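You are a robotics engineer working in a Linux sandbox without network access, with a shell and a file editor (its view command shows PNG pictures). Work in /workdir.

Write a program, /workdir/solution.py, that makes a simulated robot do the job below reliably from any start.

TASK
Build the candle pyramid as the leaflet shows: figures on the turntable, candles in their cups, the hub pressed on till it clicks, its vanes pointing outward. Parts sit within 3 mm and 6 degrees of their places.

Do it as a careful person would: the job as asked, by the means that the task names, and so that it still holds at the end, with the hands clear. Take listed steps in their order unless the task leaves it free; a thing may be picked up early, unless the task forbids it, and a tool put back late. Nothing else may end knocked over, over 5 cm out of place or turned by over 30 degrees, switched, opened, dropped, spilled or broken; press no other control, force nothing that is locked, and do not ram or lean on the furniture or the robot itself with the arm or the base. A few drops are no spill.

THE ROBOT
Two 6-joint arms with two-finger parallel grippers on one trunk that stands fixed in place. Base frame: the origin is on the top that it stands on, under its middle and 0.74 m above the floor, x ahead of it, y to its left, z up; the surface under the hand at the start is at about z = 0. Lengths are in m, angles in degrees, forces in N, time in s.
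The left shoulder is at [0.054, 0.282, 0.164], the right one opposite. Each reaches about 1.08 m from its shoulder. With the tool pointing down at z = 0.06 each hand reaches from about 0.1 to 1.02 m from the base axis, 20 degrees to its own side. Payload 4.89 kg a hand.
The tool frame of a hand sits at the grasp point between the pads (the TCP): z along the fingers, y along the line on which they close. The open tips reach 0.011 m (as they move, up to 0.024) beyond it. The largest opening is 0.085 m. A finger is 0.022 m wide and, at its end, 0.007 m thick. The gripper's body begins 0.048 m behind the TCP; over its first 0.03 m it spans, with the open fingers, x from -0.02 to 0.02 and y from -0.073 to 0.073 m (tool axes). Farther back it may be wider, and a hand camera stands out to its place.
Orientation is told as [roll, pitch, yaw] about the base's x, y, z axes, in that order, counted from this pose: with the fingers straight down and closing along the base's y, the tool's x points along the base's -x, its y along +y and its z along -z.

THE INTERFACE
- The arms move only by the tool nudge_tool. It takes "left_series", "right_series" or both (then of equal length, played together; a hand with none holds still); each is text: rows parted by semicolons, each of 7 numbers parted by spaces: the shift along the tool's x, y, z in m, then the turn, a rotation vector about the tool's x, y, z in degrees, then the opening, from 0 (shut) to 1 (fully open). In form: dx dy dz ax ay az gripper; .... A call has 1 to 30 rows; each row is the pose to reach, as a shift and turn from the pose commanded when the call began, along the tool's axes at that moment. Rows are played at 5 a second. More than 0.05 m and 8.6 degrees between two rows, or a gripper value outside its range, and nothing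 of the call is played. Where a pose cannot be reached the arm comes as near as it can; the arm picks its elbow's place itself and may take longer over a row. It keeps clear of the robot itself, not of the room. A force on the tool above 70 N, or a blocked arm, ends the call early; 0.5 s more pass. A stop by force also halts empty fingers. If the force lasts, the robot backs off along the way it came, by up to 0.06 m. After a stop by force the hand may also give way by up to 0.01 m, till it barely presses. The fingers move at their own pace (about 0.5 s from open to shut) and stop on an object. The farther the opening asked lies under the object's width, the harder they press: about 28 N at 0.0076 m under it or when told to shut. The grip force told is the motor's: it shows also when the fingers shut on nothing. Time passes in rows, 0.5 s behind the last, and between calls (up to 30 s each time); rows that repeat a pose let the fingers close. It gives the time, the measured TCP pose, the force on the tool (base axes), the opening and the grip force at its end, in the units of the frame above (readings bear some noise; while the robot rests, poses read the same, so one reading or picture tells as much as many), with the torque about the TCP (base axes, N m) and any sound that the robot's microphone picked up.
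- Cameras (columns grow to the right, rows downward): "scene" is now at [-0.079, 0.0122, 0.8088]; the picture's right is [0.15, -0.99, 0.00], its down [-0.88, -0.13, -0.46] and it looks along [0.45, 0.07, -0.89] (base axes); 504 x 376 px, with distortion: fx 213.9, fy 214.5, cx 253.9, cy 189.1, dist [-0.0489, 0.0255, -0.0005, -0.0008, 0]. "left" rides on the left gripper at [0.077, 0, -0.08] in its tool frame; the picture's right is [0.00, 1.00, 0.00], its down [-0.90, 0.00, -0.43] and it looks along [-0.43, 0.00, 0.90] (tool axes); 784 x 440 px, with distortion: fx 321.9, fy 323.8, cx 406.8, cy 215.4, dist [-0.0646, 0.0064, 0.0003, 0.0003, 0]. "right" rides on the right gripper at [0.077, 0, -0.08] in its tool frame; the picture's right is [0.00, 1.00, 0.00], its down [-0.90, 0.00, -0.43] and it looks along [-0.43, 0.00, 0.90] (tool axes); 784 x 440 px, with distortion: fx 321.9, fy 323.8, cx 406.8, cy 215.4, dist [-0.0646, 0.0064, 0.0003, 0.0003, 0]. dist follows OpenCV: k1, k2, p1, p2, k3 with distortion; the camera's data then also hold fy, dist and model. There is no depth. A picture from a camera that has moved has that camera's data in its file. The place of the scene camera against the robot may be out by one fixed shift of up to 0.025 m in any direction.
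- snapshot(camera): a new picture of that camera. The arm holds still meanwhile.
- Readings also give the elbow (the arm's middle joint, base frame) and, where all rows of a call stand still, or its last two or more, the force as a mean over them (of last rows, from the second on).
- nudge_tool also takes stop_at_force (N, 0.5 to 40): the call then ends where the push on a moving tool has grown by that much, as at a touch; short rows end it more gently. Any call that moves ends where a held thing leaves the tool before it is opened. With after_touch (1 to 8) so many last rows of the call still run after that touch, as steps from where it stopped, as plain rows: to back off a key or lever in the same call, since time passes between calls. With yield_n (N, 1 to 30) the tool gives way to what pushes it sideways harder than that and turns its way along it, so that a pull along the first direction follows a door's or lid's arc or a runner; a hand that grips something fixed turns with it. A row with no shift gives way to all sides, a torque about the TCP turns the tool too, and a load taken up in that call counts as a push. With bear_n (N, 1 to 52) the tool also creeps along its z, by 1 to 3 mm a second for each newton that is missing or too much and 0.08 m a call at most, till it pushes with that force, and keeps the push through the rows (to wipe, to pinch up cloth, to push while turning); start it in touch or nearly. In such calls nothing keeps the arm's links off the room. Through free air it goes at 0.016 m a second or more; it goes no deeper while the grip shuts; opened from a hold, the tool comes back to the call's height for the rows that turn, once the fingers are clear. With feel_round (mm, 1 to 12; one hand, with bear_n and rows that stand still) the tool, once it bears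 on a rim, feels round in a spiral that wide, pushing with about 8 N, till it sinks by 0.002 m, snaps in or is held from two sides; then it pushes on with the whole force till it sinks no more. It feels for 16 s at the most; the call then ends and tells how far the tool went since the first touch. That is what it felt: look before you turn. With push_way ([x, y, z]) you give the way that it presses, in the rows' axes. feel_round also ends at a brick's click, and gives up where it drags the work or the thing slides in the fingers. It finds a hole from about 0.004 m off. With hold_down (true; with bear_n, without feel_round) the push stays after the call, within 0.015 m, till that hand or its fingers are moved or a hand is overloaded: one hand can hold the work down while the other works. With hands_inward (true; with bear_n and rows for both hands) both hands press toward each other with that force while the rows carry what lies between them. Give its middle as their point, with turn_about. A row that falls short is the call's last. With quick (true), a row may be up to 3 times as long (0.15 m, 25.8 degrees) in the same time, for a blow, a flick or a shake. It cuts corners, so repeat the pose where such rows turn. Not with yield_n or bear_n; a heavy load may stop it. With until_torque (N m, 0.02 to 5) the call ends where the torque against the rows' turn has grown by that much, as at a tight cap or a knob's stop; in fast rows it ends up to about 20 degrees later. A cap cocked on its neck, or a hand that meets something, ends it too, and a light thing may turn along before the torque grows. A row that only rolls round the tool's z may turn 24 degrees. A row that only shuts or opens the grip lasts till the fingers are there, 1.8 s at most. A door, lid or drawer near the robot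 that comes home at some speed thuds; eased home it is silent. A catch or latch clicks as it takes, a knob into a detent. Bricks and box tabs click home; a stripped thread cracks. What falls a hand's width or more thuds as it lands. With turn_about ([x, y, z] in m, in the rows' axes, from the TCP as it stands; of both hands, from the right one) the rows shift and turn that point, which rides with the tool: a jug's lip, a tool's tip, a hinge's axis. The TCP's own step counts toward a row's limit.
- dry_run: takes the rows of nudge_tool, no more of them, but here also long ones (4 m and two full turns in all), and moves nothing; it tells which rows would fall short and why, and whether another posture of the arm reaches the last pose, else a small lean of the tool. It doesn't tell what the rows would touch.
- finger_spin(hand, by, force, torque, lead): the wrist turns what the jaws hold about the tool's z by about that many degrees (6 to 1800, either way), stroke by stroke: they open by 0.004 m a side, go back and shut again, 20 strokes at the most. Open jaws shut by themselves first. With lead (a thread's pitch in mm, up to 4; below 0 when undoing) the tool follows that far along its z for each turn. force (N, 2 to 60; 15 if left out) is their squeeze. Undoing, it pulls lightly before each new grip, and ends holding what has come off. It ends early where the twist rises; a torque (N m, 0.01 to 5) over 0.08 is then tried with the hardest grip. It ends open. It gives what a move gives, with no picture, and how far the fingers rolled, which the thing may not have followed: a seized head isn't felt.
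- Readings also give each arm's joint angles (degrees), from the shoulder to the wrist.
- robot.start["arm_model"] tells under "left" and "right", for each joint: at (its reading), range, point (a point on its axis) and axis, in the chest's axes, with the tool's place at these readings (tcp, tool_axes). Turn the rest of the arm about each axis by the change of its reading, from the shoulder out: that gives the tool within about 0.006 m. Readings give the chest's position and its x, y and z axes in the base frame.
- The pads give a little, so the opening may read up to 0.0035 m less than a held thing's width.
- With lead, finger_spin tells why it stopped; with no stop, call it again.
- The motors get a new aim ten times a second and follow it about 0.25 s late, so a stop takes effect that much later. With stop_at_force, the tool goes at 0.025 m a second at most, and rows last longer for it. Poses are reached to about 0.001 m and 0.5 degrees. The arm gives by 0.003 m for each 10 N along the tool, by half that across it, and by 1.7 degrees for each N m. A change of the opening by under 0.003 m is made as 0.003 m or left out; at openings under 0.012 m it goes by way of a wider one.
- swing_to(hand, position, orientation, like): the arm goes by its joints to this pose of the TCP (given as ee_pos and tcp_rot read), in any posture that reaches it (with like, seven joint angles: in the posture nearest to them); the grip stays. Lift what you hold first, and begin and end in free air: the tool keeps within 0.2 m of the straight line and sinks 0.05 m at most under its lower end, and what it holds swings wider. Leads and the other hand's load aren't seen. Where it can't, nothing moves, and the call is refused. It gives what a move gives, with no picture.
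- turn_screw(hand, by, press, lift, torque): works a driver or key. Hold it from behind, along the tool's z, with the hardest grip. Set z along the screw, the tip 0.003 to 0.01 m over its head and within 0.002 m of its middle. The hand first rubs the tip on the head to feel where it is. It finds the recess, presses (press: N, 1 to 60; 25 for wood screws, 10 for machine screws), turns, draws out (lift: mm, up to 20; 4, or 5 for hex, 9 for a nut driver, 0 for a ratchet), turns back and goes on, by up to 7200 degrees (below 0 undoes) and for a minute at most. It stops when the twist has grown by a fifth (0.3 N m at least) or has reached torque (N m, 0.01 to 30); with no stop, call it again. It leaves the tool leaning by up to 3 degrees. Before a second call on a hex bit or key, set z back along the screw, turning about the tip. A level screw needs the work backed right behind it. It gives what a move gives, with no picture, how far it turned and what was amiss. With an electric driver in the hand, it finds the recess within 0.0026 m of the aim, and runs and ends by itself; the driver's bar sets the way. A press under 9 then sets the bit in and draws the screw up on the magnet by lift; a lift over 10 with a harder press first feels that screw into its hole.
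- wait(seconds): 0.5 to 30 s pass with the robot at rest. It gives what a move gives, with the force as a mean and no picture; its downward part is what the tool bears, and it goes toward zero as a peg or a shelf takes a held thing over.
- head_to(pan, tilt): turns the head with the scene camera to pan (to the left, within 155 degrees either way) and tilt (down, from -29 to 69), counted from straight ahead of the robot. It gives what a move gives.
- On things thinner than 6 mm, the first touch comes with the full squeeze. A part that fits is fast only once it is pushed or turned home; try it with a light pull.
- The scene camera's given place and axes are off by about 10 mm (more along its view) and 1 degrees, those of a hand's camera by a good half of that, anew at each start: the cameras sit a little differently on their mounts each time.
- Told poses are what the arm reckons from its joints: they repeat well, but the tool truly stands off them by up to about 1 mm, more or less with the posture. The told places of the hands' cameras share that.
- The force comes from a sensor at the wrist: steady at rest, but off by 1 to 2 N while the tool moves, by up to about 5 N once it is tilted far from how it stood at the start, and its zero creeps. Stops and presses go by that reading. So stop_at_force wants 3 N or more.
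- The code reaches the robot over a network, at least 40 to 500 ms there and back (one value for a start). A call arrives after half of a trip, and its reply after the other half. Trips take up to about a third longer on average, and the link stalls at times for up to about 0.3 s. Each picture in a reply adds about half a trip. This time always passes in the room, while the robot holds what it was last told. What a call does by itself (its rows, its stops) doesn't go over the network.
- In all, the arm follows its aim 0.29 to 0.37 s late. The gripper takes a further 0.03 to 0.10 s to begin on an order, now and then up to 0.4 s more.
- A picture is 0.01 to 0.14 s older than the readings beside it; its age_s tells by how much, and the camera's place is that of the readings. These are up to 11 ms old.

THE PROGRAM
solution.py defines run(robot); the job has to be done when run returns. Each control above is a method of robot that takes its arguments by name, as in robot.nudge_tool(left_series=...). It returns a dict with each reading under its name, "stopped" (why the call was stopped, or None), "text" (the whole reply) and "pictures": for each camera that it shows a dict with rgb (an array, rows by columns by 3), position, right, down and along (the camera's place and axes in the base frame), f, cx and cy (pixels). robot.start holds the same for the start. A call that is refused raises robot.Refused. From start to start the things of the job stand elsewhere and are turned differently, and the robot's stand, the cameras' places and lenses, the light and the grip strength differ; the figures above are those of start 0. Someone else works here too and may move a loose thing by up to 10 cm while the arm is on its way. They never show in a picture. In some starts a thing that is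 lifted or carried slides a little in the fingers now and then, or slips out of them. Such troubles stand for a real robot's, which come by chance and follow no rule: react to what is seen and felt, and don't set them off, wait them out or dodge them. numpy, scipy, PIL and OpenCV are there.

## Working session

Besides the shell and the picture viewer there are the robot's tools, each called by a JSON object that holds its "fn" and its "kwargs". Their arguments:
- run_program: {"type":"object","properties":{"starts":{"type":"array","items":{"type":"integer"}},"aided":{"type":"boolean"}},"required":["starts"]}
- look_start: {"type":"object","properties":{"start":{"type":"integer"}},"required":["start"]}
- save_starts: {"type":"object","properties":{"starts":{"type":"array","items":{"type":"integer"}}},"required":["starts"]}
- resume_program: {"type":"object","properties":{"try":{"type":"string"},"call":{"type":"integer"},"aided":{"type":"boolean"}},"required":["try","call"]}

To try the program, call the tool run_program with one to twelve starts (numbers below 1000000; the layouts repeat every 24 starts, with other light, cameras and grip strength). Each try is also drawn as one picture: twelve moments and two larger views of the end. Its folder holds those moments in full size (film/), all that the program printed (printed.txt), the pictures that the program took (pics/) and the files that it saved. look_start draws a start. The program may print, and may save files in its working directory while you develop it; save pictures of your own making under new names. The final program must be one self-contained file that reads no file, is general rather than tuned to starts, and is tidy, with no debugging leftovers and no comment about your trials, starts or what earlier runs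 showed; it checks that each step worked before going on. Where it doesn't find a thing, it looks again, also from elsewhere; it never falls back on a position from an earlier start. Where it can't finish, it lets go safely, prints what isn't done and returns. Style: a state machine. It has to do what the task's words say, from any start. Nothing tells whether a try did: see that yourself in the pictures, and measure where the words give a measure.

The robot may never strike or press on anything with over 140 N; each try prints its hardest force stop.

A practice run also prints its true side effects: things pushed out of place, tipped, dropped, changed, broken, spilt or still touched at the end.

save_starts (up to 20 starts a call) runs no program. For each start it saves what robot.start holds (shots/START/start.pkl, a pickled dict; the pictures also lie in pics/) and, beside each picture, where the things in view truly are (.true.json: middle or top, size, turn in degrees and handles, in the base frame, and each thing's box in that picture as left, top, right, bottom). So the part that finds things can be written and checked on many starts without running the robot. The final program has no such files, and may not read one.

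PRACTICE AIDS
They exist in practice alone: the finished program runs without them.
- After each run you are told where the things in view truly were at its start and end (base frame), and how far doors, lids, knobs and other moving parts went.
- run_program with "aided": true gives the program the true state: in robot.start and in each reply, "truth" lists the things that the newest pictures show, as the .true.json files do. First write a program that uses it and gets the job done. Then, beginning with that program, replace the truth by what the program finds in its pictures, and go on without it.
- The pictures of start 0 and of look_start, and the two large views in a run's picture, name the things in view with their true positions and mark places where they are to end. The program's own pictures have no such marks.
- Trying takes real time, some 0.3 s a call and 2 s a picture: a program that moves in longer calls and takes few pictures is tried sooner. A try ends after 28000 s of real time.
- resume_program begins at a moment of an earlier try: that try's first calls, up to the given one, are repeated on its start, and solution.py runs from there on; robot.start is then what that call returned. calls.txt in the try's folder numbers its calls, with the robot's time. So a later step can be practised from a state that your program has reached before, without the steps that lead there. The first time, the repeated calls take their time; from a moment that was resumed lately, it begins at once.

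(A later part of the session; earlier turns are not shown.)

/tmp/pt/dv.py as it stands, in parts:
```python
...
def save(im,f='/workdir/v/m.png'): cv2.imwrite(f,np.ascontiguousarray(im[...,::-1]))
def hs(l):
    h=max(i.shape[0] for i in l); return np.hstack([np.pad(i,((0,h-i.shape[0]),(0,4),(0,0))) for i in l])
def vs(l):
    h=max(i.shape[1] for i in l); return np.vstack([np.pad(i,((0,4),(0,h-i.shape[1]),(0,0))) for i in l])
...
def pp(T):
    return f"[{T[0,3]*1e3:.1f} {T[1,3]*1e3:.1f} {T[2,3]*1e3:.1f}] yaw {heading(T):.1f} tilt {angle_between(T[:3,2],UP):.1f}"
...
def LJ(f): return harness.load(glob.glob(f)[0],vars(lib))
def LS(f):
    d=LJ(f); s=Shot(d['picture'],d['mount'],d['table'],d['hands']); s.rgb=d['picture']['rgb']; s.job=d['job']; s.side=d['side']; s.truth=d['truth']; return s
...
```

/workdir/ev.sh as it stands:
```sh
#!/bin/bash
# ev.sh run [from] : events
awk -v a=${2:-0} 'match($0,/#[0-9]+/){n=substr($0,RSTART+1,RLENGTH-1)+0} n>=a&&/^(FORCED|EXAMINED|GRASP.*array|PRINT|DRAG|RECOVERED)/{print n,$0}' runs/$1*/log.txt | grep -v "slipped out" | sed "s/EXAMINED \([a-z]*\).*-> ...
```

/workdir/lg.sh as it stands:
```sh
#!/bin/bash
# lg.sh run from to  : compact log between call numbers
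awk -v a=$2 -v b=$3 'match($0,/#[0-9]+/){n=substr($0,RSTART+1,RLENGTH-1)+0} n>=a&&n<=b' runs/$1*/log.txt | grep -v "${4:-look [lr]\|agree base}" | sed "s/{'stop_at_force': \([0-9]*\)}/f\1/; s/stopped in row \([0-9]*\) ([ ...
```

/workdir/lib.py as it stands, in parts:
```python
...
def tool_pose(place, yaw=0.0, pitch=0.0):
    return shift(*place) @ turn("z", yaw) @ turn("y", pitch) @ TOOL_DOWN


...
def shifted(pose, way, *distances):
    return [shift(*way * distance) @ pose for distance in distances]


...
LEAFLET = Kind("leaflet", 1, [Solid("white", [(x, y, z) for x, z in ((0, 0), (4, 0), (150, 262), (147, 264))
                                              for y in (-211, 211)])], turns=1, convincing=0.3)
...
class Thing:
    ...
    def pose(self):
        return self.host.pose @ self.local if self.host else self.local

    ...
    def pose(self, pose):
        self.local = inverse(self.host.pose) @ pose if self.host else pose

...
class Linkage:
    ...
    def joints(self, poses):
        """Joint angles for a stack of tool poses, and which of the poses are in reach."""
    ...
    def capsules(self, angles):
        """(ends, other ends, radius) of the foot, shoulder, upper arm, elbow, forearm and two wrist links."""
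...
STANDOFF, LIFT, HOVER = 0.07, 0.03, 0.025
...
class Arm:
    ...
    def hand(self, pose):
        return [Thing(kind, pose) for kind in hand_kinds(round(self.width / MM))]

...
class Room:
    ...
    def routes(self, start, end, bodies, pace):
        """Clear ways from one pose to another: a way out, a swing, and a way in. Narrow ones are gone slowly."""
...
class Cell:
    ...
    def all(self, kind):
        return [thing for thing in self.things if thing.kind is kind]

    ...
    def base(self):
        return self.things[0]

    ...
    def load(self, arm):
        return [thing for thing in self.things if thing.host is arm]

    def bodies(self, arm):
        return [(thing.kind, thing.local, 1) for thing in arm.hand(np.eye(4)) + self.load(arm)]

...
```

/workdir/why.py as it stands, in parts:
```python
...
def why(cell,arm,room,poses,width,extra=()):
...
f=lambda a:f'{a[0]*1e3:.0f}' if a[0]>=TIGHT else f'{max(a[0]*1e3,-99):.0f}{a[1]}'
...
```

{"fn": "run_program", "kwargs": {"starts": [144,145,146,147,148,152,153,154,155,156], "aided": true}}

```text
start 144: the program ran to its end; ended at 1339 s after 638 calls; force stops 0; side effects: none; picture: runs/037_start144/film.png
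truly, at the start (base frame, m): pyramid base middle [0.281, 0.045, 0.017], turned 9.0 degrees; turntable middle [0.26, 0.225, 0.108], turned -90.0 degrees; turned fir middle [0.176, 0.497, 0.028], turned 179.0 degrees; snowman middle [0.237, 0.323, 0.023], turned -175.0 degrees; turned post middle [0.391, 0.431, 0.093], turned -74.0 degrees; turned post middle [0.403, 0.387, 0.093], turned -74.0 degrees; small candle middle [0.415, 0.343, 0.044], turned -74.0 degrees; small candle middle [0.428, 0.298, 0.044], turned -74.0 degrees; small candle middle [0.44, 0.254, 0.044], turned -74.0 degrees; small candle middle [0.452, 0.21, 0.044], turned -74.0 degrees; crossbar middle [0.353, -0.367, 0.006], turned -53.0 degrees; fan vane middle [0.256, -0.165, 0.018], turned -28.0 degrees; fan vane middle [0.228, -0.22, 0.018], turned -28.0 degrees; fan vane middle [0.199, -0.275, 0.018], turned -28.0 degrees; fan vane middle [0.542, -0.095, 0.018], turned -22.0 degrees; fan vane middle [0.519, -0.153, 0.018], turned -22.0 degrees
truly, at the end (base frame, m): pyramid base middle [0.281, 0.045, 0.017], turned 10.0 degrees; turntable middle [0.281, 0.045, 0.116], turned -170.0 degrees; turned fir middle [0.276, 0.077, 0.071], turned -54.0 degrees; snowman middle [0.287, 0.012, 0.066], turned 9.0 degrees; turned post middle [0.21, 0.033, 0.101], turned -105.0 degrees; turned post middle [0.352, 0.057, 0.101], turned -137.0 degrees; small candle middle [0.326, 0.108, 0.052], turned -145.0 degrees; small candle middle [0.218, 0.09, 0.052], turned -120.0 degrees; small candle middle [0.235, -0.019, 0.052], turned 5.0 degrees; small candle middle [0.344, -0.001, 0.052], turned -40.0 degrees; crossbar middle [0.281, 0.045, 0.176], turned 9.0 degrees; fan vane middle [0.257, -0.018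, 0.229], turned -111.0 degrees; fan vane middle [0.323, -0.007, 0.229], turned -51.0 degrees; fan vane middle [0.215, 0.034, 0.228], turned -171.0 degrees; fan vane middle [0.347, 0.055, 0.229], turned 9.0 degrees; fan vane middle [0.239, 0.096, 0.228], turned 129.0 degrees
The pyramid is built.
done 17 calls 638 real 1831 cpu 207

start 145: the program ran to its end; ended at 2075 s after 887 calls; force stops 0; side effects: none; picture: runs/037_start145/film.png
truly, at the start (base frame, m): pyramid base middle [0.332, -0.075, 0.017], turned 88.0 degrees; turntable middle [0.209, 0.253, 0.1], turned -124.0 degrees; turned fir middle [0.488, 0.358, 0.028], turned -98.0 degrees; turned post middle [0.405, 0.315, 0.093], turned -88.0 degrees; turned post middle [0.407, 0.269, 0.093], turned -88.0 degrees; small candle middle [0.409, 0.223, 0.044], turned -88.0 degrees; small candle middle [0.411, 0.177, 0.044], turned -88.0 degrees; small candle middle [0.413, 0.131, 0.044], turned -88.0 degrees; small candle middle [0.414, 0.085, 0.044], turned -88.0 degrees; crossbar middle [0.427, -0.472, 0.006], turned -169.0 degrees; fan vane middle [0.278, -0.265, 0.018], turned -15.0 degrees; fan vane middle [0.263, -0.325, 0.018], turned -15.0 degrees; fan vane middle [0.247, -0.385, 0.018], turned -15.0 degrees; fan vane middle [0.443, -0.228, 0.018], turned 2.0 degrees; fan vane middle [0.446, -0.29, 0.018], turned 2.0 degrees; fan vane middle [0.449, -0.351, 0.018], turned 3.0 degrees
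truly, at the end (base frame, m): pyramid base middle [0.332, -0.076, 0.017], turned 88.0 degrees; turntable middle [0.332, -0.076, 0.116], turned -93.0 degrees; turned fir middle [0.299, -0.074, 0.071], turned 100.0 degrees; snowman middle [0.365, -0.077, 0.066], turned 88.0 degrees; turned post middle [0.335, -0.004, 0.101], turned 43.0 degrees; turned post middle [0.329, -0.147, 0.101], turned 136.0 degrees; small candle middle [0.385, -0.133, 0.052], turned 76.0 degrees; small candle middle [0.279, -0.018, 0.052], turned -15.0 degrees; small candle middle [0.389, -0.023, 0.052], turned -180.0 degrees; small candle middle [0.275, -0.128, 0.052], turned -76.0 degrees; crossbar middle [0.332, -0.076, 0.176], turned 88.0 degrees; fan vane middle [0.329, -0.142, 0.229], turned -92.0 degrees; fan vane middle [0.276, -0.04, 0.229], turned 147.0 degrees; fan vane middle [0.388, -0.111, 0.229], turned -33.0 degrees; fan vane middle [0.273, -0.106, 0.229], turned -152.0 degrees; fan vane middle [0.335, -0.009, 0.229], turned 87.0 degrees
STUDY: the snowman is not where he was
CARRY: the right arm was held up: forced drop
The vane has slipped out.
SWEEP: the vane had to be pushed into the open
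SWEEP: the vane had to be pushed into the open
GRIP: the vane is not where it was
CHECK: the vane does not sit right
The pyramid is built.
done 17 calls 887 real 2757 cpu 433

start 146: the program ran to its end; ended at 2124 s after 896 calls; force stops 0; side effects: none; picture: runs/037_start146/film.png
truly, at the start (base frame, m): pyramid base middle [0.372, 0.018, 0.017], turned -90.0 degrees; turntable middle [0.053, 0.127, 0.093], turned -106.0 degrees; turned fir middle [0.579, 0.401, 0.028], turned 117.0 degrees; snowman middle [0.234, 0.344, 0.023], turned 82.0 degrees; turned post middle [0.379, 0.454, 0.093], turned -86.0 degrees; turned post middle [0.382, 0.408, 0.093], turned -86.0 degrees; small candle middle [0.385, 0.362, 0.044], turned -86.0 degrees; small candle middle [0.389, 0.316, 0.044], turned -86.0 degrees; small candle middle [0.392, 0.27, 0.044], turned -86.0 degrees; small candle middle [0.395, 0.224, 0.044], turned -86.0 degrees; crossbar middle [0.436, -0.387, 0.006], turned 38.0 degrees; fan vane middle [0.182, -0.079, 0.018], turned 7.0 degrees; fan vane middle [0.19, -0.141, 0.018], turned 7.0 degrees; fan vane middle [0.198, -0.202, 0.018], turned 7.0 degrees; fan vane middle [0.462, -0.144, 0.018], turned -1.0 degrees; fan vane middle [0.461, -0.206, 0.018], turned -1.0 degrees
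truly, at the end (base frame, m): pyramid base middle [0.371, 0.019, 0.017], turned -89.0 degrees; turntable middle [0.371, 0.019, 0.116], turned -90.0 degrees; turned fir middle [0.404, 0.018, 0.071], turned -15.0 degrees; snowman middle [0.339, 0.018, 0.066], turned -90.0 degrees; turned post middle [0.369, 0.091, 0.101], turned 170.0 degrees; turned post middle [0.373, -0.053, 0.101], turned -168.0 degrees; small candle middle [0.425, 0.075, 0.052], turned -149.0 degrees; small candle middle [0.317, -0.038, 0.052], turned -16.0 degrees; small candle middle [0.427, -0.035, 0.052], turned 108.0 degrees; small candle middle [0.314, 0.073, 0.052], turned -124.0 degrees; crossbar middle [0.371, 0.019, 0.176], turned 92.0 degrees; fan vane middle [0.372, 0.085, 0.229], turned 90.0 degrees; fan vane middle [0.313, -0.015, 0.229], turned -150.0 degrees; fan vane middle [0.429, 0.052, 0.229], turned 30.0 degrees; fan vane middle [0.313, 0.052, 0.229], turned 150.0 degrees; fan vane middle [0.429, -0.015, 0.229], turned -30.0 degrees
CHECK: the snowman does not sit right
CARRY: the left arm was held up: forced drop
The fir has slipped out.
CARRY: the right arm was held up: forced drop
The hub has slipped out.
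CARRY: the right arm was held up: forced drop
The vane has slipped out.
The pyramid is built.
done 17 calls 896 real 3020 cpu 487

start 147: the program ran to its end; ended at 1686 s after 652 calls; force stops 0; side effects: none; picture: runs/037_start147/film.png
truly, at the start (base frame, m): pyramid base middle [0.283, -0.073, 0.017], turned -85.0 degrees; turntable middle [0.17, 0.122, 0.108], turned -94.0 degrees; snowman middle [0.358, 0.402, 0.023], turned -41.0 degrees; turned post middle [0.378, 0.307, 0.093], turned -79.0 degrees; turned post middle [0.387, 0.262, 0.093], turned -79.0 degrees; small candle middle [0.396, 0.217, 0.044], turned -79.0 degrees; small candle middle [0.405, 0.172, 0.044], turned -79.0 degrees; small candle middle [0.414, 0.127, 0.044], turned -79.0 degrees; small candle middle [0.423, 0.082, 0.044], turned -79.0 degrees; crossbar middle [0.35, -0.572, 0.006], turned 155.0 degrees; fan vane middle [0.279, -0.251, 0.018], turned -20.0 degrees; fan vane middle [0.258, -0.31, 0.018], turned -20.0 degrees; fan vane middle [0.237, -0.368, 0.018], turned -20.0 degrees; fan vane middle [0.526, -0.22, 0.018], turned 7.0 degrees; fan vane middle [0.534, -0.281, 0.018], turned 7.0 degrees; fan vane middle [0.541, -0.343, 0.018], turned 7.0 degrees
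truly, at the end (base frame, m): pyramid base middle [0.283, -0.073, 0.017], turned -85.0 degrees; turntable middle [0.283, -0.072, 0.116], turned 95.0 degrees; turned fir middle [0.316, -0.069, 0.071], turned -50.0 degrees; snowman middle [0.25, -0.075, 0.065], turned -85.0 degrees; turned post middle [0.289, -0.144, 0.101], turned -119.0 degrees; turned post middle [0.277, -0.001, 0.101], turned 1.0 degrees; small candle middle [0.224, -0.022, 0.052], turned 37.0 degrees; small candle middle [0.333, -0.012, 0.052], turned 154.0 degrees; small candle middle [0.233, -0.132, 0.052], turned -40.0 degrees; small candle middle [0.343, -0.123, 0.052], turned 122.0 degrees; crossbar middle [0.283, -0.072, 0.176], turned 95.0 degrees; fan vane middle [0.278, -0.005, 0.228], turned 94.0 degrees; fan vane middle [0.343, -0.101, 0.229], turned -25.0 degrees; fan vane middle [0.223, -0.043, 0.228], turned 155.0 degrees; fan vane middle [0.288, -0.138, 0.229], turned -85.0 degrees; fan vane middle [0.338, -0.034, 0.229], turned 35.0 degrees
The pyramid is built.
done 17 calls 652 real 1980 cpu 195

start 148: the program ran to its end; ended at 2992 s after 1197 calls; force stops 0; side effects: none; picture: runs/037_start148/film.png
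truly, at the start (base frame, m): pyramid base middle [0.305, -0.067, 0.017], turned -83.0 degrees; turntable middle [0.105, 0.2, 0.093], turned -89.0 degrees; turned fir middle [0.187, 0.074, 0.028], turned -74.0 degrees; snowman middle [0.129, 0.028, 0.023], turned 176.0 degrees; turned post middle [0.296, 0.338, 0.093], turned -82.0 degrees; turned post middle [0.303, 0.293, 0.093], turned -82.0 degrees; small candle middle [0.309, 0.247, 0.044], turned -82.0 degrees; small candle middle [0.316, 0.202, 0.044], turned -82.0 degrees; small candle middle [0.322, 0.156, 0.044], turned -82.0 degrees; small candle middle [0.329, 0.11, 0.044], turned -82.0 degrees; crossbar middle [0.376, -0.502, 0.006], turned -62.0 degrees; fan vane middle [0.121, -0.184, 0.018], turned 18.0 degrees; fan vane middle [0.14, -0.243, 0.018], turned 18.0 degrees; fan vane middle [0.16, -0.302, 0.018], turned 18.0 degrees; fan vane middle [0.42, -0.25, 0.018], turned -1.0 degrees; fan vane middle [0.42, -0.312, 0.018], turned -1.0 degrees
truly, at the end (base frame, m): pyramid base middle [0.307, -0.067, 0.017], turned -83.0 degrees; turntable middle [0.307, -0.066, 0.116], turned 97.0 degrees; turned fir middle [0.274, -0.071, 0.071], turned 126.0 degrees; snowman middle [0.34, -0.062, 0.065], turned 97.0 degrees; turned post middle [0.316, -0.138, 0.101], turned 53.0 degrees; turned post middle [0.298, 0.005, 0.101], turned -159.0 degrees; small candle middle [0.245, -0.02, 0.052], turned 63.0 degrees; small candle middle [0.354, -0.005, 0.052], turned -115.0 degrees; small candle middle [0.26, -0.128, 0.052], turned -22.0 degrees; small candle middle [0.369, -0.114, 0.052], turned 171.0 degrees; crossbar middle [0.307, -0.067, 0.176], turned -83.0 degrees; fan vane middle [0.36, -0.025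, 0.228], turned 38.0 degrees; fan vane middle [0.145, -0.219, 0.022], turned -27.0 degrees; fan vane middle [0.6, 0.462, 0.009], turned -6.0 degrees; fan vane middle [0.42, -0.25, 0.018], turned -1.0 degrees; fan vane middle [0.42, -0.312, 0.018], turned -1.0 degrees
GRIP: the fir is not where it was
CARRY: the left arm was held up: forced drop
The fir has slipped out.
CARRY: the left arm was held up: forced drop
The candle has slipped out.
SWEEP: the candle had to be pushed into the open
CARRY: the left arm was held up: forced drop
The candle has slipped out.
CARRY: the right arm was held up: forced drop
The vane has slipped out.
SWEEP: the vane had to be pushed into the open
CARRY: the left arm was held up: forced drop
The vane has slipped out.
SWEEP: the vane had to be pushed into the open
SWEEP: the vane had to be pushed into the open
SWEEP: the vane is out of reach
SWEEP: the vane is out of reach
SWEEP: the vane is out of reach
SWEEP: the vane is out of reach
SWEEP: the vane is out of reach
SWEEP: the vane is out of reach
SWEEP: the vane is out of reach
SWEEP: the vane is out of reach
SWEEP: the vane is out of reach
Not in place: vane, vane, vane, vane, vane.
done 12 calls 1197 real 4360 cpu 1054

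start 152: the program ran to its end; ended at 2201 s after 900 calls; force stops 0; side effects: none; picture: runs/037_start152/film.png
truly, at the start (base frame, m): pyramid base middle [0.306, 0.019, 0.017], turned -90.0 degrees; turntable middle [0.051, 0.163, 0.1], turned -50.0 degrees; turned fir middle [0.156, 0.348, 0.028], turned -37.0 degrees; snowman middle [0.237, 0.478, 0.023], turned 23.0 degrees; turned post middle [0.439, 0.401, 0.093], turned -97.0 degrees; turned post middle [0.433, 0.356, 0.093], turned -97.0 degrees; small candle middle [0.427, 0.31, 0.044], turned -97.0 degrees; small candle middle [0.422, 0.264, 0.044], turned -97.0 degrees; small candle middle [0.416, 0.219, 0.044], turned -97.0 degrees; small candle middle [0.41, 0.173, 0.044], turned -97.0 degrees; crossbar middle [0.24, -0.417, 0.006], turned -20.0 degrees; fan vane middle [0.19, -0.123, 0.018], turned 4.0 degrees; fan vane middle [0.195, -0.185, 0.018], turned 5.0 degrees; fan vane middle [0.2, -0.247, 0.018], turned 5.0 degrees; fan vane middle [0.45, -0.184, 0.018], turned -37.0 degrees; fan vane middle [0.413, -0.234, 0.018], turned -37.0 degrees
truly, at the end (base frame, m): pyramid base middle [0.307, 0.019, 0.017], turned -90.0 degrees; turntable middle [0.307, 0.019, 0.116], turned 88.0 degrees; turned fir middle [0.274, 0.02, 0.071], turned 159.0 degrees; snowman middle [0.34, 0.018, 0.065], turned 87.0 degrees; turned post middle [0.307, 0.091, 0.101], turned 46.0 degrees; turned post middle [0.307, -0.053, 0.101], turned 116.0 degrees; small candle middle [0.252, -0.036, 0.052], turned -48.0 degrees; small candle middle [0.362, -0.037, 0.052], turned 76.0 degrees; small candle middle [0.362, 0.074, 0.052], turned 58.0 degrees; small candle middle [0.252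, 0.074, 0.052], turned 172.0 degrees; crossbar middle [0.307, 0.019, 0.176], turned 90.0 degrees; fan vane middle [0.309, 0.086, 0.228], turned 88.0 degrees; fan vane middle [0.366, 0.051, 0.228], turned 28.0 degrees; fan vane middle [0.305, -0.047, 0.229], turned -92.0 degrees; fan vane middle [0.363, -0.016, 0.229], turned -32.0 degrees; fan vane middle [0.248, -0.012, 0.229], turned -152.0 degrees
CARRY: the left arm was held up: forced drop
The turntable has slipped out.
GRIP: the crossbar is not where it was
CARRY: the right arm was held up: forced drop
The vane has slipped out.
LINE_UP: the vane is not where it was
CARRY: the right arm was held up: forced drop
The vane has slipped out.
The pyramid is built.
done 17 calls 900 real 2627 cpu 310

start 153: the program ran to its end; ended at 1730 s after 772 calls; force stops 0; side effects: none; picture: runs/037_start153/film.png
truly, at the start (base frame, m): pyramid base middle [0.314, -0.073, 0.017], turned -98.0 degrees; turntable middle [0.271, 0.403, 0.1], turned -66.0 degrees; turned fir middle [0.128, 0.228, 0.028], turned 59.0 degrees; snowman middle [0.456, 0.17, 0.023], turned -178.0 degrees; turned post middle [0.398, 0.346, 0.093], turned -90.0 degrees; turned post middle [0.398, 0.3, 0.093], turned -90.0 degrees; small candle middle [0.398, 0.254, 0.044], turned -90.0 degrees; small candle middle [0.397, 0.208, 0.044], turned -90.0 degrees; small candle middle [0.397, 0.162, 0.044], turned -90.0 degrees; small candle middle [0.396, 0.116, 0.044], turned -90.0 degrees; crossbar middle [0.343, -0.53, 0.006], turned 31.0 degrees; fan vane middle [0.29, -0.222, 0.018], turned 0.0 degrees; fan vane middle [0.29, -0.284, 0.018], turned 0.0 degrees; fan vane middle [0.29, -0.347, 0.018], turned 0.0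 degrees; fan vane middle [0.508, -0.253, 0.018], turned -17.0 degrees; fan vane middle [0.49, -0.313, 0.018], turned -17.0 degrees
truly, at the end (base frame, m): pyramid base middle [0.315, -0.073, 0.017], turned -98.0 degrees; turntable middle [0.315, -0.073, 0.116], turned 81.0 degrees; turned fir middle [0.283, -0.068, 0.071], turned -57.0 degrees; snowman middle [0.348, -0.078, 0.066], turned 82.0 degrees; turned post middle [0.325, -0.002, 0.101], turned 34.0 degrees; turned post middle [0.305, -0.144, 0.101], turned -64.0 degrees; small candle middle [0.268, -0.011, 0.052], turned 66.0 degrees; small candle middle [0.253, -0.12, 0.052], turned -77.0 degrees; small candle middle [0.362, -0.135, 0.052], turned 55.0 degrees; small candle middle [0.377, -0.026, 0.052], turned -16.0 degrees; crossbar middle [0.315, -0.073, 0.176], turned 82.0 degrees; fan vane middle [0.252, -0.096, 0.229], turned -159.0 degrees; fan vane middle [0.366, -0.115, 0.229], turned -39.0 degrees; fan vane middle [0.263, -0.03, 0.228], turned 141.0 degrees; fan vane middle [0.304, -0.138, 0.229], turned -99.0 degrees; fan vane middle [0.326, -0.007, 0.228], turned 81.0 degrees
STUDY: the snowman is not where he was
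CARRY: the right arm was held up: forced drop
The vane has slipped out.
The pyramid is built.
done 17 calls 772 real 2103 cpu 242

start 154: the program ran to its end; ended at 2010 s after 793 calls; force stops 0; side effects: none; picture: runs/037_start154/film.png
truly, at the start (base frame, m): pyramid base middle [0.275, -0.065, 0.017], turned -90.0 degrees; turntable middle [0.117, 0.209, 0.1], turned 80.0 degrees; turned fir middle [0.27, 0.395, 0.028], turned -13.0 degrees; snowman middle [0.099, -0.095, 0.023], turned -180.0 degrees; turned post middle [0.371, 0.341, 0.093], turned -96.0 degrees; turned post middle [0.366, 0.295, 0.093], turned -96.0 degrees; small candle middle [0.361, 0.249, 0.044], turned -96.0 degrees; small candle middle [0.356, 0.203, 0.044], turned -96.0 degrees; small candle middle [0.351, 0.158, 0.044], turned -96.0 degrees; small candle middle [0.346, 0.112, 0.044], turned -96.0 degrees; crossbar middle [0.411, -0.446, 0.006], turned 62.0 degrees; fan vane middle [0.224, -0.264, 0.018], turned 7.0 degrees; fan vane middle [0.232, -0.326, 0.018], turned 7.0 degrees; fan vane middle [0.24, -0.387, 0.018], turned 7.0 degrees; fan vane middle [0.498, -0.183, 0.018], turned 1.0 degrees; fan vane middle [0.5, -0.245, 0.018], turned 1.0 degrees
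truly, at the end (base frame, m): pyramid base middle [0.274, -0.066, 0.017], turned -90.0 degrees; turntable middle [0.274, -0.066, 0.116], turned -90.0 degrees; turned fir middle [0.307, -0.066, 0.071], turned 66.0 degrees; snowman middle [0.241, -0.066, 0.065], turned -91.0 degrees; turned post middle [0.274, -0.138, 0.101], turned -162.0 degrees; turned post middle [0.275, 0.006, 0.101], turned -8.0 degrees; small candle middle [0.33, -0.011, 0.052], turned -19.0 degrees; small candle middle [0.22, -0.011, 0.052], turned -5.0 degrees; small candle middle [0.218, -0.121, 0.052], turned 0.0 degrees; small candle middle [0.329, -0.121, 0.052], turned 175.0 degrees; crossbar middle [0.275, -0.066, 0.176], turned 89.0 degrees; fan vane middle [0.332, -0.034, 0.229], turned 29.0 degrees; fan vane middle [0.216, -0.099, 0.228], turned -151.0 degrees; fan vane middle [0.273, -0.133, 0.228], turned -91.0 degrees; fan vane middle [0.275, 0.0, 0.229], turned 89.0 degrees; fan vane middle [0.217, -0.032, 0.229], turned 149.0 degrees
CARRY: the right arm was held up: forced drop
The hub has slipped out.
GRIP: the vane is not where it was
The pyramid is built.
done 17 calls 793 real 2943 cpu 591

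start 155: the program ran to its end; ended at 1300 s after 622 calls; force stops 1, the hardest at 76 N; side effects: none; picture: runs/037_start155/film.png
truly, at the start (base frame, m): pyramid base middle [0.336, 0.037, 0.017], turned -82.0 degrees; turntable middle [0.131, -0.016, 0.1], turned 96.0 degrees; turned fir middle [0.438, 0.516, 0.028], turned 42.0 degrees; snowman middle [0.475, 0.281, 0.023], turned 0.0 degrees; turned post middle [0.368, 0.427, 0.093], turned -94.0 degrees; turned post middle [0.366, 0.381, 0.093], turned -94.0 degrees; small candle middle [0.363, 0.335, 0.044], turned -94.0 degrees; small candle middle [0.36, 0.289, 0.044], turned -94.0 degrees; small candle middle [0.357, 0.243, 0.044], turned -94.0 degrees; small candle middle [0.354, 0.197, 0.044], turned -94.0 degrees; crossbar middle [0.339, -0.383, 0.006], turned 4.0 degrees; fan vane middle [0.229, -0.131, 0.018], turned -14.0 degrees; fan vane middle [0.215, -0.191, 0.018], turned -14.0 degrees; fan vane middle [0.2, -0.252, 0.018], turned -14.0 degrees; fan vane middle [0.39, -0.188, 0.018], turned 5.0 degrees; fan vane middle [0.396, -0.249, 0.018], turned 5.0 degrees
truly, at the end (base frame, m): pyramid base middle [0.386, 0.0, 0.017], turned -73.0 degrees; turntable middle [0.386, 0.0, 0.116], turned 103.0 degrees; turned fir middle [0.354, -0.007, 0.071], turned -82.0 degrees; snowman middle [0.418, 0.008, 0.066], turned 100.0 degrees; turned post middle [0.407, -0.069, 0.101], turned 52.0 degrees; turned post middle [0.364, 0.069, 0.101], turned -170.0 degrees; small candle middle [0.347, -0.067, 0.052], turned -13.0 degrees; small candle middle [0.455, -0.036, 0.052], turned 77.0 degrees; small candle middle [0.317, 0.037, 0.052], turned 6.0 degrees; small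 candle middle [0.422, 0.069, 0.052], turned 167.0 degrees; crossbar middle [0.385, 0.0, 0.176], turned 107.0 degrees; fan vane middle [0.229, -0.131, 0.018], turned -14.0 degrees; fan vane middle [0.215, -0.191, 0.018], turned -14.0 degrees; fan vane middle [0.2, -0.252, 0.018], turned -14.0 degrees; fan vane middle [0.39, -0.188, 0.018], turned 5.0 degrees; fan vane middle [0.396, -0.249, 0.018], turned 5.0 degrees
CARRY: the right arm was held up: forced drop
The hub has slipped out.
APPROACH: the right arm was held up: stopped in row 30 (right hand): the force on the tool passed its limit at 76 N (the readings are from after the stop); the commanded pose is now the measured one
INSPECT: the base is not seen
INSPECT: the base is not seen
INSPECT: the base is not seen
INSPECT: the base is not seen
INSPECT: the base is not seen
INSPECT: the base is not seen
INSPECT: the base is not seen
INSPECT: the base is not seen
INSPECT: the base is not seen
INSPECT: the base is not seen
Not in place: hub, vane, vane, vane, vane, vane, vane.
done 10 calls 622 real 1819 cpu 305

start 156: the program ran to its end; ended at 2694 s after 999 calls; force stops 0; side effects: none; picture: runs/037_start156/film.png
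truly, at the start (base frame, m): pyramid base middle [0.302, -0.059, 0.017], turned -100.0 degrees; turned post middle [0.409, 0.338, 0.093], turned -91.0 degrees; turned post middle [0.408, 0.292, 0.093], turned -91.0 degrees; small candle middle [0.407, 0.246, 0.044], turned -91.0 degrees; small candle middle [0.406, 0.2, 0.044], turned -91.0 degrees; small candle middle [0.405, 0.154, 0.044], turned -91.0 degrees; small candle middle [0.404, 0.108, 0.044], turned -91.0 degrees; crossbar middle [0.221, -0.475, 0.006], turned -39.0 degrees; fan vane middle [0.292, -0.21, 0.018], turned 1.0 degrees; fan vane middle [0.294, -0.272, 0.018], turned 2.0 degrees; fan vane middle [0.296, -0.334, 0.018], turned 2.0 degrees; fan vane middle [0.456, -0.261, 0.018], turned 16.0 degrees; fan vane middle [0.474, -0.32, 0.018], turned 16.0 degrees; fan vane middle [0.491, -0.38, 0.018], turned 16.0 degrees; fan hub middle [0.101, -0.273, 0.012], turned 149.0 degrees; leaflet middle [0.57, 0.037, 0.133], turned -88.0 degrees
truly, at the end (base frame, m): pyramid base middle [0.302, -0.059, 0.017], turned -100.0 degrees; turntable middle [0.302, -0.059, 0.116], turned 79.0 degrees; turned fir middle [0.335, -0.065, 0.071], turned 106.0 degrees; snowman middle [0.27, -0.053, 0.065], turned -98.0 degrees; turned post middle [0.315, 0.012, 0.101], turned 47.0 degrees; turned post middle [0.29, -0.13, 0.101], turned -78.0 degrees; small candle middle [0.366, -0.014, 0.052], turned -109.0 degrees; small candle middle [0.347, -0.123, 0.052], turned 104.0 degrees; small candle middle [0.257, 0.005, 0.052], turned 4.0 degrees; small candle middle [0.238, -0.104, 0.052], turned -80.0 degrees; crossbar middle [0.303, -0.059, 0.176], turned -100.0 degrees; fan vane middle [0.251, -0.015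, 0.228], turned 140.0 degrees; fan vane middle [0.294, -0.272, 0.018], turned 2.0 degrees; fan vane middle [0.296, -0.334, 0.018], turned 2.0 degrees; fan vane middle [0.456, -0.262, 0.018], turned 16.0 degrees; fan vane middle [0.474, -0.32, 0.018], turned 16.0 degrees
GRIP: the snowman is not where it was
APPROACH: the right arm was held up: None
CARRY: the right arm was held up: forced drop
The vane has slipped out.
SWEEP: the vane had to be pushed into the open
SWEEP: the vane had to be pushed into the open
SWEEP: the vane had to be pushed into the open
Not in place: vane, vane, vane, vane, vane.
done 12 calls 999 real 3206 cpu 599
```

```bash
cd /workdir; mv drop.txt drop.off; cut -c1-150 v/pt.txt | grep -c FAIL; ./ev.sh 037_start155 | head -5; n=$(./ev.sh 037_start155 | grep "APPROACH" | cut -d' ' -f1); ./lg.sh 037_start155 $((n-8)) $((n+4)) "agree" | cut -c1-170; echo; ./ev.sh 037_start156 | cut -c1-90; n=$(./ev.sh 037_start156 | grep "APPROACH" | cut -d' ' -f1); ./lg.sh 037_start156 $((n-3)) $((n)) "agree" | cut -c1-170
```

```text
0
407 FORCED DROP hub 336.7 36.1 290.7 yaw -142.1 tilt 0.0
409 PRINT CARRY: the right arm was held up: forced drop
454 EX hub 511.9 -11.2 36.6 159, -36, -147.
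459 PRINT APPROACH: the right arm was held up: stopped in row 30 right hand: the force on the tool passed its 
476 PRINT INSPECT: the base is not seen
#452 r 30r  t945.0 [0.5181, 0.026, 0.1639] F [0.5, -1.3, 0.8] w 0.0849   
#453 r 4r  t946.6 [0.5183, 0.029, 0.1641] F [0.1, -0.3, 0.8] w 0.0849   
#454 look r [517.5 28.1 164.2] yaw 65.3 tilt 175.0 off aim [-0.3 -0.2  0.3]
EXAMINED hub [491.5 -11.3 12.5] yaw 37.8 tilt 41.9 -> [('[511.9 -11.2 36.6] yaw -147.2 tilt 138.7', array([ 159.,  -36., -147.]))]
STUDY #454 hub real 1146 cpu 140
APPROACH #454 hub real 1146 cpu 140
#456 r 19r  t955.2 [0.4487, -0.3489, 0.5803] F [0.7, 0.4, 0.9] w 0.0849   
#457 r 5r  t987.2 [0.4487, -0.3489, 0.5803] F [0.3, 0.2, 1.1] w 0.0741   
#459 r 30r  t994.7 [0.4631, -0.0444, 0.137] F [1.3, 0.7, 6.5] w 0.0741 stopped in row 30 (right hand): the force on the tool passed its limit at 76 N (the readings are fr
PRINT APPROACH: the right arm was held up: stopped in row 30 (right hand): the force on the tool passed its limit at 76 N (the readings are from after the stop); the comm
RECOVER #459 hub real 1434 cpu 275
INSPECT #459 hub real 1434 cpu 275
#461 r 30r  t1001.8 [0.4432, -0.3541, 0.5789] F [0.6, 0.1, 0.8] w 0.0741  {'stops so far': '1, the hardest at 76 N'} 
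#462 r 5r  t1003.8 [0.4432, -0.3541, 0.5789] F [0.6, 0.1, 0.9] w 0.0849  {'stops so far': '1, the hardest at 76 N'} 

96 PRINT GRIP: the snowman is not where it was
132 EX snowman 255.3 344.3 0.6 0, 0, -11.
214 PRINT APPROACH: the right arm was held up: None
557 FORCED DROP vane 420.5 -190.8 188.1 yaw -16.1 tilt 7.3
559 PRINT CARRY: the right arm was held up: forced drop
596 EX vane 461.7 -114.6 18.2131, -1, -92.
603 PRINT SWEEP: the vane had to be pushed into the open
640 EX vane 473.4 -71.3 18.2 130, -1, -100.
646 PRINT SWEEP: the vane had to be pushed into the open
683 EX vane 473.4 -71.3 18.4 130, -1, -100.
690 PRINT SWEEP: the vane had to be pushed into the open
727 EX vane 438.1 -81.1 18.6131, -1, -90.
732 GRASP right cost 10.3 w 0.015 pick 424.5 -96.3 27.9 yaw -90.2 tilt 172.0 stopover 0.62
764 EX vane 631.2 -411.0 18.6 130, -0, -138.
769 GRASP right cost 11.0 w 0.015 pick 604.7 -416.2 28.7 yaw -137.8 tilt 165.3 stopover 0.
800 EX vane 628.4 -454.0 18.6131, -0, 178.
805 GRASP right cost 9.2 w 0.015 pick 605.8 -439.4 28.6 yaw 177.7 tilt 165.4 stopover 0.63
836 EX vane 630.2 -455.0 18.7 131, -0, -177.
841 GRASP right cost 10.6 w 0.015 pick 606.4 -442.5 28.6 yaw -177.1 tilt 165.4 stopover 0.
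872 EX vane 629.3 -454.3 18.7130, -0, 178.
877 GRASP right cost 10.1 w 0.015 pick 606.6 -439.7 28.7 yaw 178.3 tilt 165.4 stopover 0.6
908 EX vane 629.3 -452.7 18.8131, -0, 179.
913 GRASP right cost 11.1 w 0.015 pick 606.3 -438.8 28.7 yaw 179.5 tilt 165.4 stopover 0.6
944 EX vane 628.0 -458.2 18.5 131, -0, -179.
949 GRASP right cost 9.6 w 0.015 pick 604.6 -445.0 28.6 yaw -178.8 tilt 165.5 stopover 0.6
980 EX vane 629.6 -455.7 18.4130, -0, 177.
985 GRASP right cost 8.6 w 0.015 pick 607.1 -440.9 28.6 yaw 177.4 tilt 165.5 stopover 0.63
997 PRINT Not in place: vane, vane, vane, vane, vane.
#211 look r [254.2 -18.9 140.7] yaw 149.7 tilt 140.0 off aim [-0.3  0.2 -0.2]
#212 look l [376.0 -61.5 133.2] yaw 5.4 tilt 150.5 off aim [-0.8 -0.1 -0. ]
off seat [-0.1  -0.05 -0.37] [ 0.1 -0.1  0. ] change [0.1 0.1 0.2] [ 0.1 -0.1 -0.1]
CHOOSE #212 fir real 573 cpu 72
STUDY #212 post real 573 cpu 72
APPROACH #212 post real 573 cpu 72
#214 r 30r  t521.9 [0.2211, -0.0137, 0.2909] F [0.6, 2.3, -1.6] w 0.0851  {'right hand out of reach, approached as far as the arm can': 'row 30 (row 30: the arm would mee
PRINT APPROACH: the right arm was held up: None
RECOVER #214 post real 578 cpu 72
```

```bash
cd /workdir; export OMP_NUM_THREADS=1; grep "#214 r" runs/037_start156/log.txt | cut -c80-400; cat > t2.py <<'E'
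from dv import *
import why,top
j=LJ('runs/037_start155/job_0459_RECOVER.pkl'); c=j.cell; a=j.arm; g=j.grasp
T=j.part.pose@g.pick; print(pp(T),g.cost,g.way,'now',pp(a.pose),a.pose[:3,:3].round(2),'leaflet',pp(c.all(LEAFLET)[0].pose))
room=c.room(a); room.without=None; print(why.f(why.why(c,a,room,[a.pose],a.width)), a.reply['right_joint angles'],a.linkage.joints(a.pose[None])[0].round(1)); print(a.reply['text'][:400])
S=[LS(f) for f in sorted(glob.glob('runs/037_start155/shot_*.pkl')) if 440<int(f[-8:-4])<470]
caps=[(x[0],y[0],r) for x,y,r in a.linkage.capsules(a.linkage.joints(a.pose[None])[0])]
save(vs([hs([cv2.resize(s.rgb[::-1,::-1],None,fx=.6,fy=.6) for s in S[-4:-1]]),top.top(c.things+a.hand(a.pose),c.area,caps,s=800)[80:620,300:1000]]))
E
python t2.py
```

```text
'right hand out of reach, approached as far as the arm can': 'row 30 (row 30: the arm would meet the other arm; short by 0.006 m and 0.0 degrees)'} (2.7s)
[495.5 -16.3 34.0] yaw 7.7 tilt 140.1 5.875470145221618 [-0.4828 -0.4222  0.7672] now [463.1 -44.4 137.0] yaw 8.4 tilt 141.9 [[ 0.83  0.32  0.46]
 [ 0.12 -0.9   0.42]
 [ 0.54 -0.29 -0.79]] leaflet [522.7 142.1 1.4] yaw -0.1 tilt 0.3
56 [23.7, 9.0, 0.0, 134.7, 180.2, 78.6, -166.9] [[ 0.4  0.2  2.4  3.1  1.4 -2.9]]
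t: 994.7
left_ee_pos: [0.4478, 0.3505, 0.5806]
left_tcp_rot: [0.0, -0.2, 0.1]
left_contact_force: [0.4, -0.8, 0.3]
left_moment: [0.1, 0.07, -0.01]
left_grip_width: 0.0851
left_gripper_force: 0.0
left_joint angles: [-9.8, -5.9, 0.0, 59.0, 53.3, 89.9, -9.7]
left_elbow: [0.0181, 0.4058, 0.587]
right_ee_pos: [0.4631, -0.0444, 0.137]
right_tcp_rot: [-20.2, 33.0, -171.6]
right_contact_force: [1.3, 0.7, 
```

View /workdir/v/m.png

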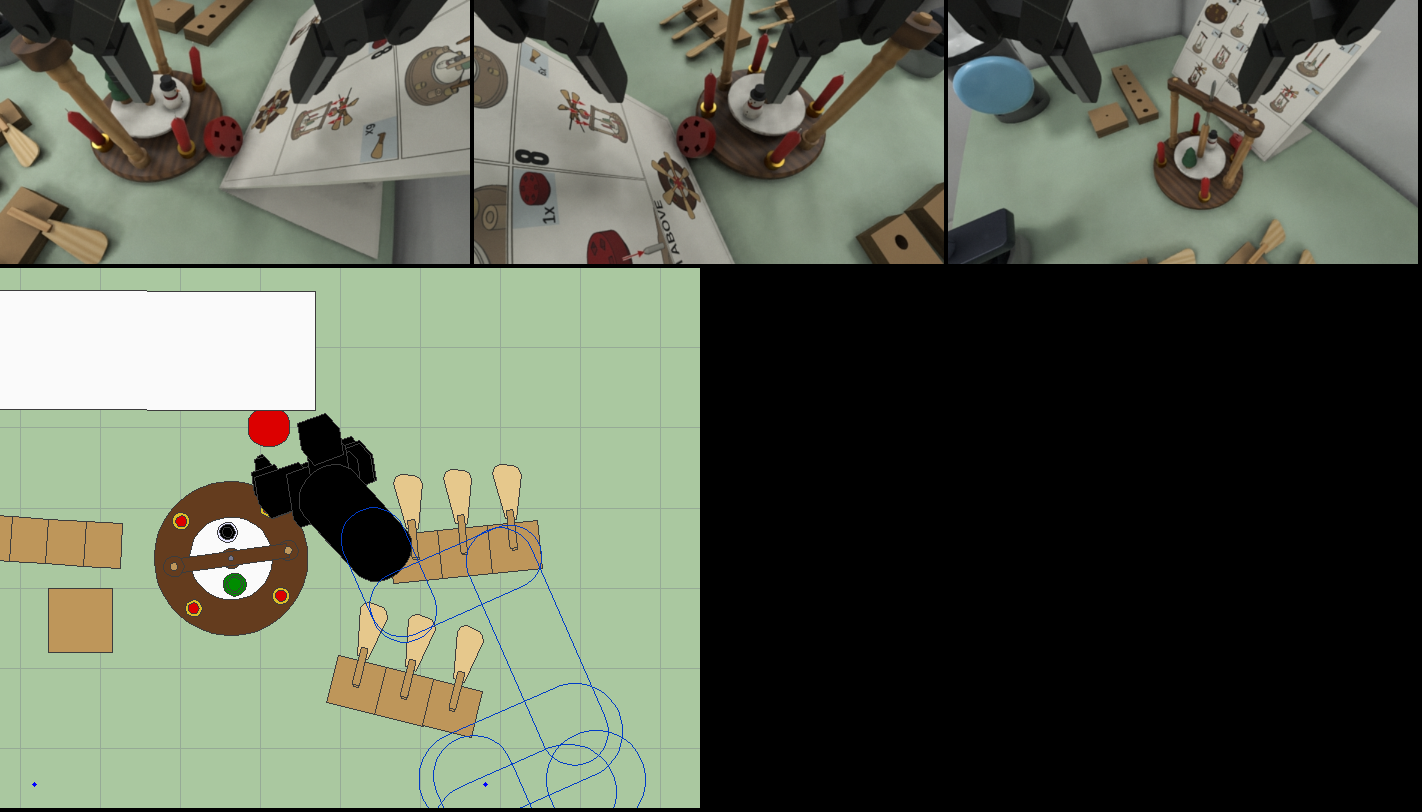

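```bash
cd /workdir; export OMP_NUM_THREADS=1; grep -n "^ *459\b" runs/037_start155/calls.txt | cut -c1-200; cat src/d_kinematics.py; ls runs/037_start155/film
```

```text
459:459 994.7 s nudge_tool
# ---------------------------------------------------------------- kinematics

class Linkage:
    """One arm in its elbow-up posture. The left one is worked out as the right one's mirror image."""

    def __init__(self, model, chest):
        used = [i for i, axis in enumerate(model["axis"]) if any(axis)]
        pivots = np.array(model["point"])[used] + chest
        axes = unit(np.array(model["axis"])[used])
        across = axes[1]
        links = np.diff(pivots, axis=0)
        flat = length(links - np.outer(links @ across, across))
        self.mirror = np.array([1.0, -np.sign(pivots[0, 1]), 1.0])
        self.foot = pivots[0] * self.mirror
        self.upper, self.fore = flat[1], flat[2]
        self.wrist = abs(links[4] @ axes[4])
        self.offsets = np.abs((pivots - pivots[0]) @ across)
        self.hand = abs((np.array(model["tcp"]) + chest - pivots[4]) @ axes[5])
        self.limits = np.radians(np.array(model["range"])[used] + [5.0, -5.0])
        self.limits[2, 0] = np.radians(14.0)
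        self.limits[4] = np.radians([20.0, 160.0])

    @staticmethod
    def _axes(pan):
        zero = np.zeros_like(pan)
        return np.stack([np.cos(pan), np.sin(pan), zero], -1), np.stack([-np.sin(pan), np.cos(pan), zero], -1)

    def joints(self, poses):
        """Joint angles for a stack of tool poses, and which of the poses are in reach."""
        x, z, place = (poses[:, :3, k] * self.mirror for k in (0, 2, 3))
        centre = place - self.hand * z - self.foot
        sine = self.offsets[5] / np.maximum(length(centre[:, :2]), 1e-6)
        pan = np.arctan2(centre[:, 1], centre[:, 0]) - np.arcsin(np.minimum(sine, 1.0))
        ahead, across = self._axes(pan)
        lean = np.sum(z * across, 1)
        normal = unit(across * lean[:, None] - z)
        out = np.cross(across, normal)
        dip = np.arctan2(np.sum(normal * ahead, 1), normal[:, 2])
        knuckle = centre - self.wrist * out
        far, high = np.sum(knuckle * ahead, 1), knuckle[:, 2]
        cosine = (far ** 2 + high ** 2 - self.upper ** 2 - self.fore ** 2) / (2 * self.upper * self.fore)
        elbow = np.arccos(np.clip(cosine, -1.0, 1.0))
        lift = np.arctan2(far, high) - np.arctan2(self.fore * np.sin(elbow), self.upper + self.fore * np.cos(elbow))
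        roll = np.arctan2(np.sum(x * np.cross(out, z), 1), -np.sum(x * out, 1))
        angles = np.stack([pan, lift, elbow, lift + elbow - dip, np.arccos(np.clip(lean, -1.0, 1.0)), roll], 1)
        within = (angles > self.limits[:, 0]) & (angles < self.limits[:, 1])
        return angles, within.all(1) & (sine < 0.8)

    def _chain(self, angles):
        pan, lift, elbow, nod = angles.T[:4, :, None]
        ahead, across = self._axes(pan[:, 0])
        bend = self.foot + self.upper * (ahead * np.sin(lift) + UP * np.cos(lift))
        knuckle = bend + self.fore * (ahead * np.sin(lift + elbow) + UP * np.cos(lift + elbow))
        dip = lift + elbow - nod
        return across, ahead * np.cos(dip) - UP * np.sin(dip), bend, knuckle

    def poses(self, angles):
        across, out, _, knuckle = self._chain(angles)
        swing, roll = angles.T[4:, :, None]
        z = across * np.cos(swing) - np.cross(out, across) * np.sin(swing)
        x = np.cross(out, z) * np.sin(roll) - out * np.cos(roll)
        place = knuckle + self.offsets[5] * across + self.wrist * out + self.hand * z
        x, z, place = x * self.mirror, z * self.mirror, place * self.mirror
        poses = np.tile(np.eye(4), (len(angles), 1, 1))
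        poses[:, :3] = np.stack([x, np.cross(z, x), z, place], -1)
        return poses

    def capsules(self, angles):
        """(ends, other ends, radius) of the foot, shoulder, upper arm, elbow, forearm and two wrist links."""
        across, out, bend, knuckle = self._chain(angles)
        foot = np.broadcast_to(self.foot, bend.shape)
        upper, wrist = self.offsets[1] * across, knuckle + self.offsets[5] * across
        links = [(foot - 0.15 * UP, foot + 0.02 * UP, 0.062),
                 (foot + 0.038 * across, foot + 0.158 * across, 0.06),
                 (foot + upper, bend + upper, 0.05),
                 (bend, bend + 0.147 * across, 0.06),
                 (bend, knuckle, 0.042),
                 (knuckle - 0.013 * across, wrist, 0.04),
                 (wrist - 0.01 * out, wrist + 0.11 * out, 0.04)]
        return [(a * self.mirror, b * self.mirror, radius) for a, b, radius in links]


def capsule_distance(points, a, b, radius):
    """Distances of points (k, n, 3) from one capsule, or from k capsules."""
    offset, axis = points - a[..., None, :], (b - a)[..., None, :]
    share = np.clip(np.sum(offset * axis, -1) / np.sum(axis * axis, -1), 0.0, 1.0)
    return length(offset - share[..., None] * axis) - radius


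00_0s.png
01_38s.png
02_89s.png
03_150s.png
04_224s.png
05_317s.png
06_438s.png
07_611s.png
08_799s.png
09_987s.png
10_1156s.png
11_1300s.png
```

```bash
cd /workdir; export OMP_NUM_THREADS=1; cat > t2.py <<'E'
from dv import *
import why,top
j=LJ('runs/037_start155/job_0459_RECOVER.pkl'); c=j.cell; a=j.arm; g=j.grasp
T=shifted(j.part.pose@g.pick,g.way,STANDOFF)[0]; a.aim=a.pose=tool_pose((.4487,-.3489,.5803))
room=c.room(a); room.without=None; r=next(room.routes(a.aim,T,c.bodies(a),.04))
for k,p in enumerate(r):
    if k>=18: print(k+1,pp(p),np.degrees(a.linkage.joints(p[None])[0][0]).round(),why.f(why.why(c,a,room,[p],a.width)))
for n in (454,464,466,467):
    for f in glob.glob(f'runs/037_start155/shot_{n:04d}.pkl'):
        print(n,[(t['name'],np.round(t.get('middle',t.get('top')),3),t.get('turn')) for t in LJ(f)['truth'] if t['name'] in('pyramid base','leaflet','fan hub')])
E
python t2.py
```

```text
19 [583.7 -118.2 235.7] yaw -45.9 tilt 151.8 [  14.    5.  113.  145.   82. -120.] 60
20 [573.3 -106.3 220.3] yaw -39.5 tilt 150.4 [  15.    5.  116.  150.   82. -126.] 60
21 [561.4 -95.1 205.7] yaw -33.1 tilt 148.9 [  16.    6.  119.  155.   81. -132.] 60
22 [548.0 -84.6 191.9] yaw -26.7 tilt 147.4 [  18.    7.  122.  160.   81. -137.] 60
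23 [533.2 -75.0 179.0] yaw -20.2 tilt 146.0 [  19.    7.  124.  164.   81. -143.] 60
24 [517.1 -66.2 167.1] yaw -13.6 tilt 144.5 [  20.    8.  127.  169.   80. -149.] 60
25 [499.7 -58.4 156.2] yaw -6.9 tilt 143.0 [  21.    8.  130.  174.   80. -155.] 60
26 [481.2 -51.6 146.4] yaw 0.2 tilt 141.6 [  23.    9.  133.  179.   79. -161.] 60
27 [461.7 -45.8 137.7] yaw 7.7 tilt 140.1 [  24.    9.  136.  184.   79. -167.] 49
28 [461.7 -45.8 137.7] yaw 7.7 tilt 140.1 [  24.    9.  136.  184.   79. -167.] 49
29 [461.7 -45.8 112.7] yaw 7.7 tilt 140.1 [  24.   13.  137.  189.   79. -167.] 35
30 [461.7 -45.8 87.7] yaw 7.7 tilt 140.1 [  24.   18.  138.  194.   79. -167.] 43
31 [461.7 -45.8 87.7] yaw 7.7 tilt 140.1 [  24.   18.  138.  194.   79. -167.] 43Traceback (most recent call last):
  File "/workdir/t2.py", line 10, in <module>
    print(n,[(t['name'],np.round(t.get('middle',t.get('top')),3),t.get('turn')) for t in LJ(f)['truth'] if t['name'] in('pyramid base','leaflet','fan hub')])
                        ~~~~~~~~^^^^^^^^^^^^^^^^^^^^^^^^^^^^^^^^
    return _wrapfunc(a, 'round', decimals=decimals, out=out)
    return _wrapit(obj, method, *args, **kwds)
    result = getattr(arr, method)(*args, **kwds)
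TypeError: unsupported operand type(s) for *: 'NoneType' and 'float'
```

```bash
cd /workdir; export OMP_NUM_THREADS=1; cat > t2.py <<'E'
from dv import *
last=None
for f in sorted(glob.glob(f'runs/037_start155/shot_*.pkl')):
    n=int(f[-8:-4])
    if 398<n<480:
        d=LJ(f); T=[{k:v for k,v in t.items() if k not in('box','size','name') and 'box' not in k and 'size' not in k} for t in d['truth'] if t['name'] in('pyramid base','leaflet')]
        s=str([list(t.values()) for t in T])[:150]
        if s!=last: print(n,s,pp(d['job'].cell.base.pose))
        last=s
print(pickle.load(open('shots/0/start.pkl','rb'))['arm_model']['right']['range'])
E
python t2.py
```

```text
400 [[[0.337, 0.037, 0.017], -82.0, 0, [0.0, 0.034]]] [336.5 36.0 -0.1] yaw 98.2 tilt 0.0
439 [[[0.396, -0.013, 0.017], -69.0, 0, [0.0, 0.034]]] [336.8 36.1 -0.1] yaw 98.2 tilt 0.0
465 [[[0.386, 0.0, 0.017], -73.0, 0, [0.0, 0.034]]] [336.8 36.1 -0.1] yaw 98.2 tilt 0.0
[[-170.0, 170.0], [-95.0, 112.0], [0.0, 0.0], [2.0, 164.0], [-66.0, 273.0], [-170.0, 170.0], [-175.0, 175.0]]
```

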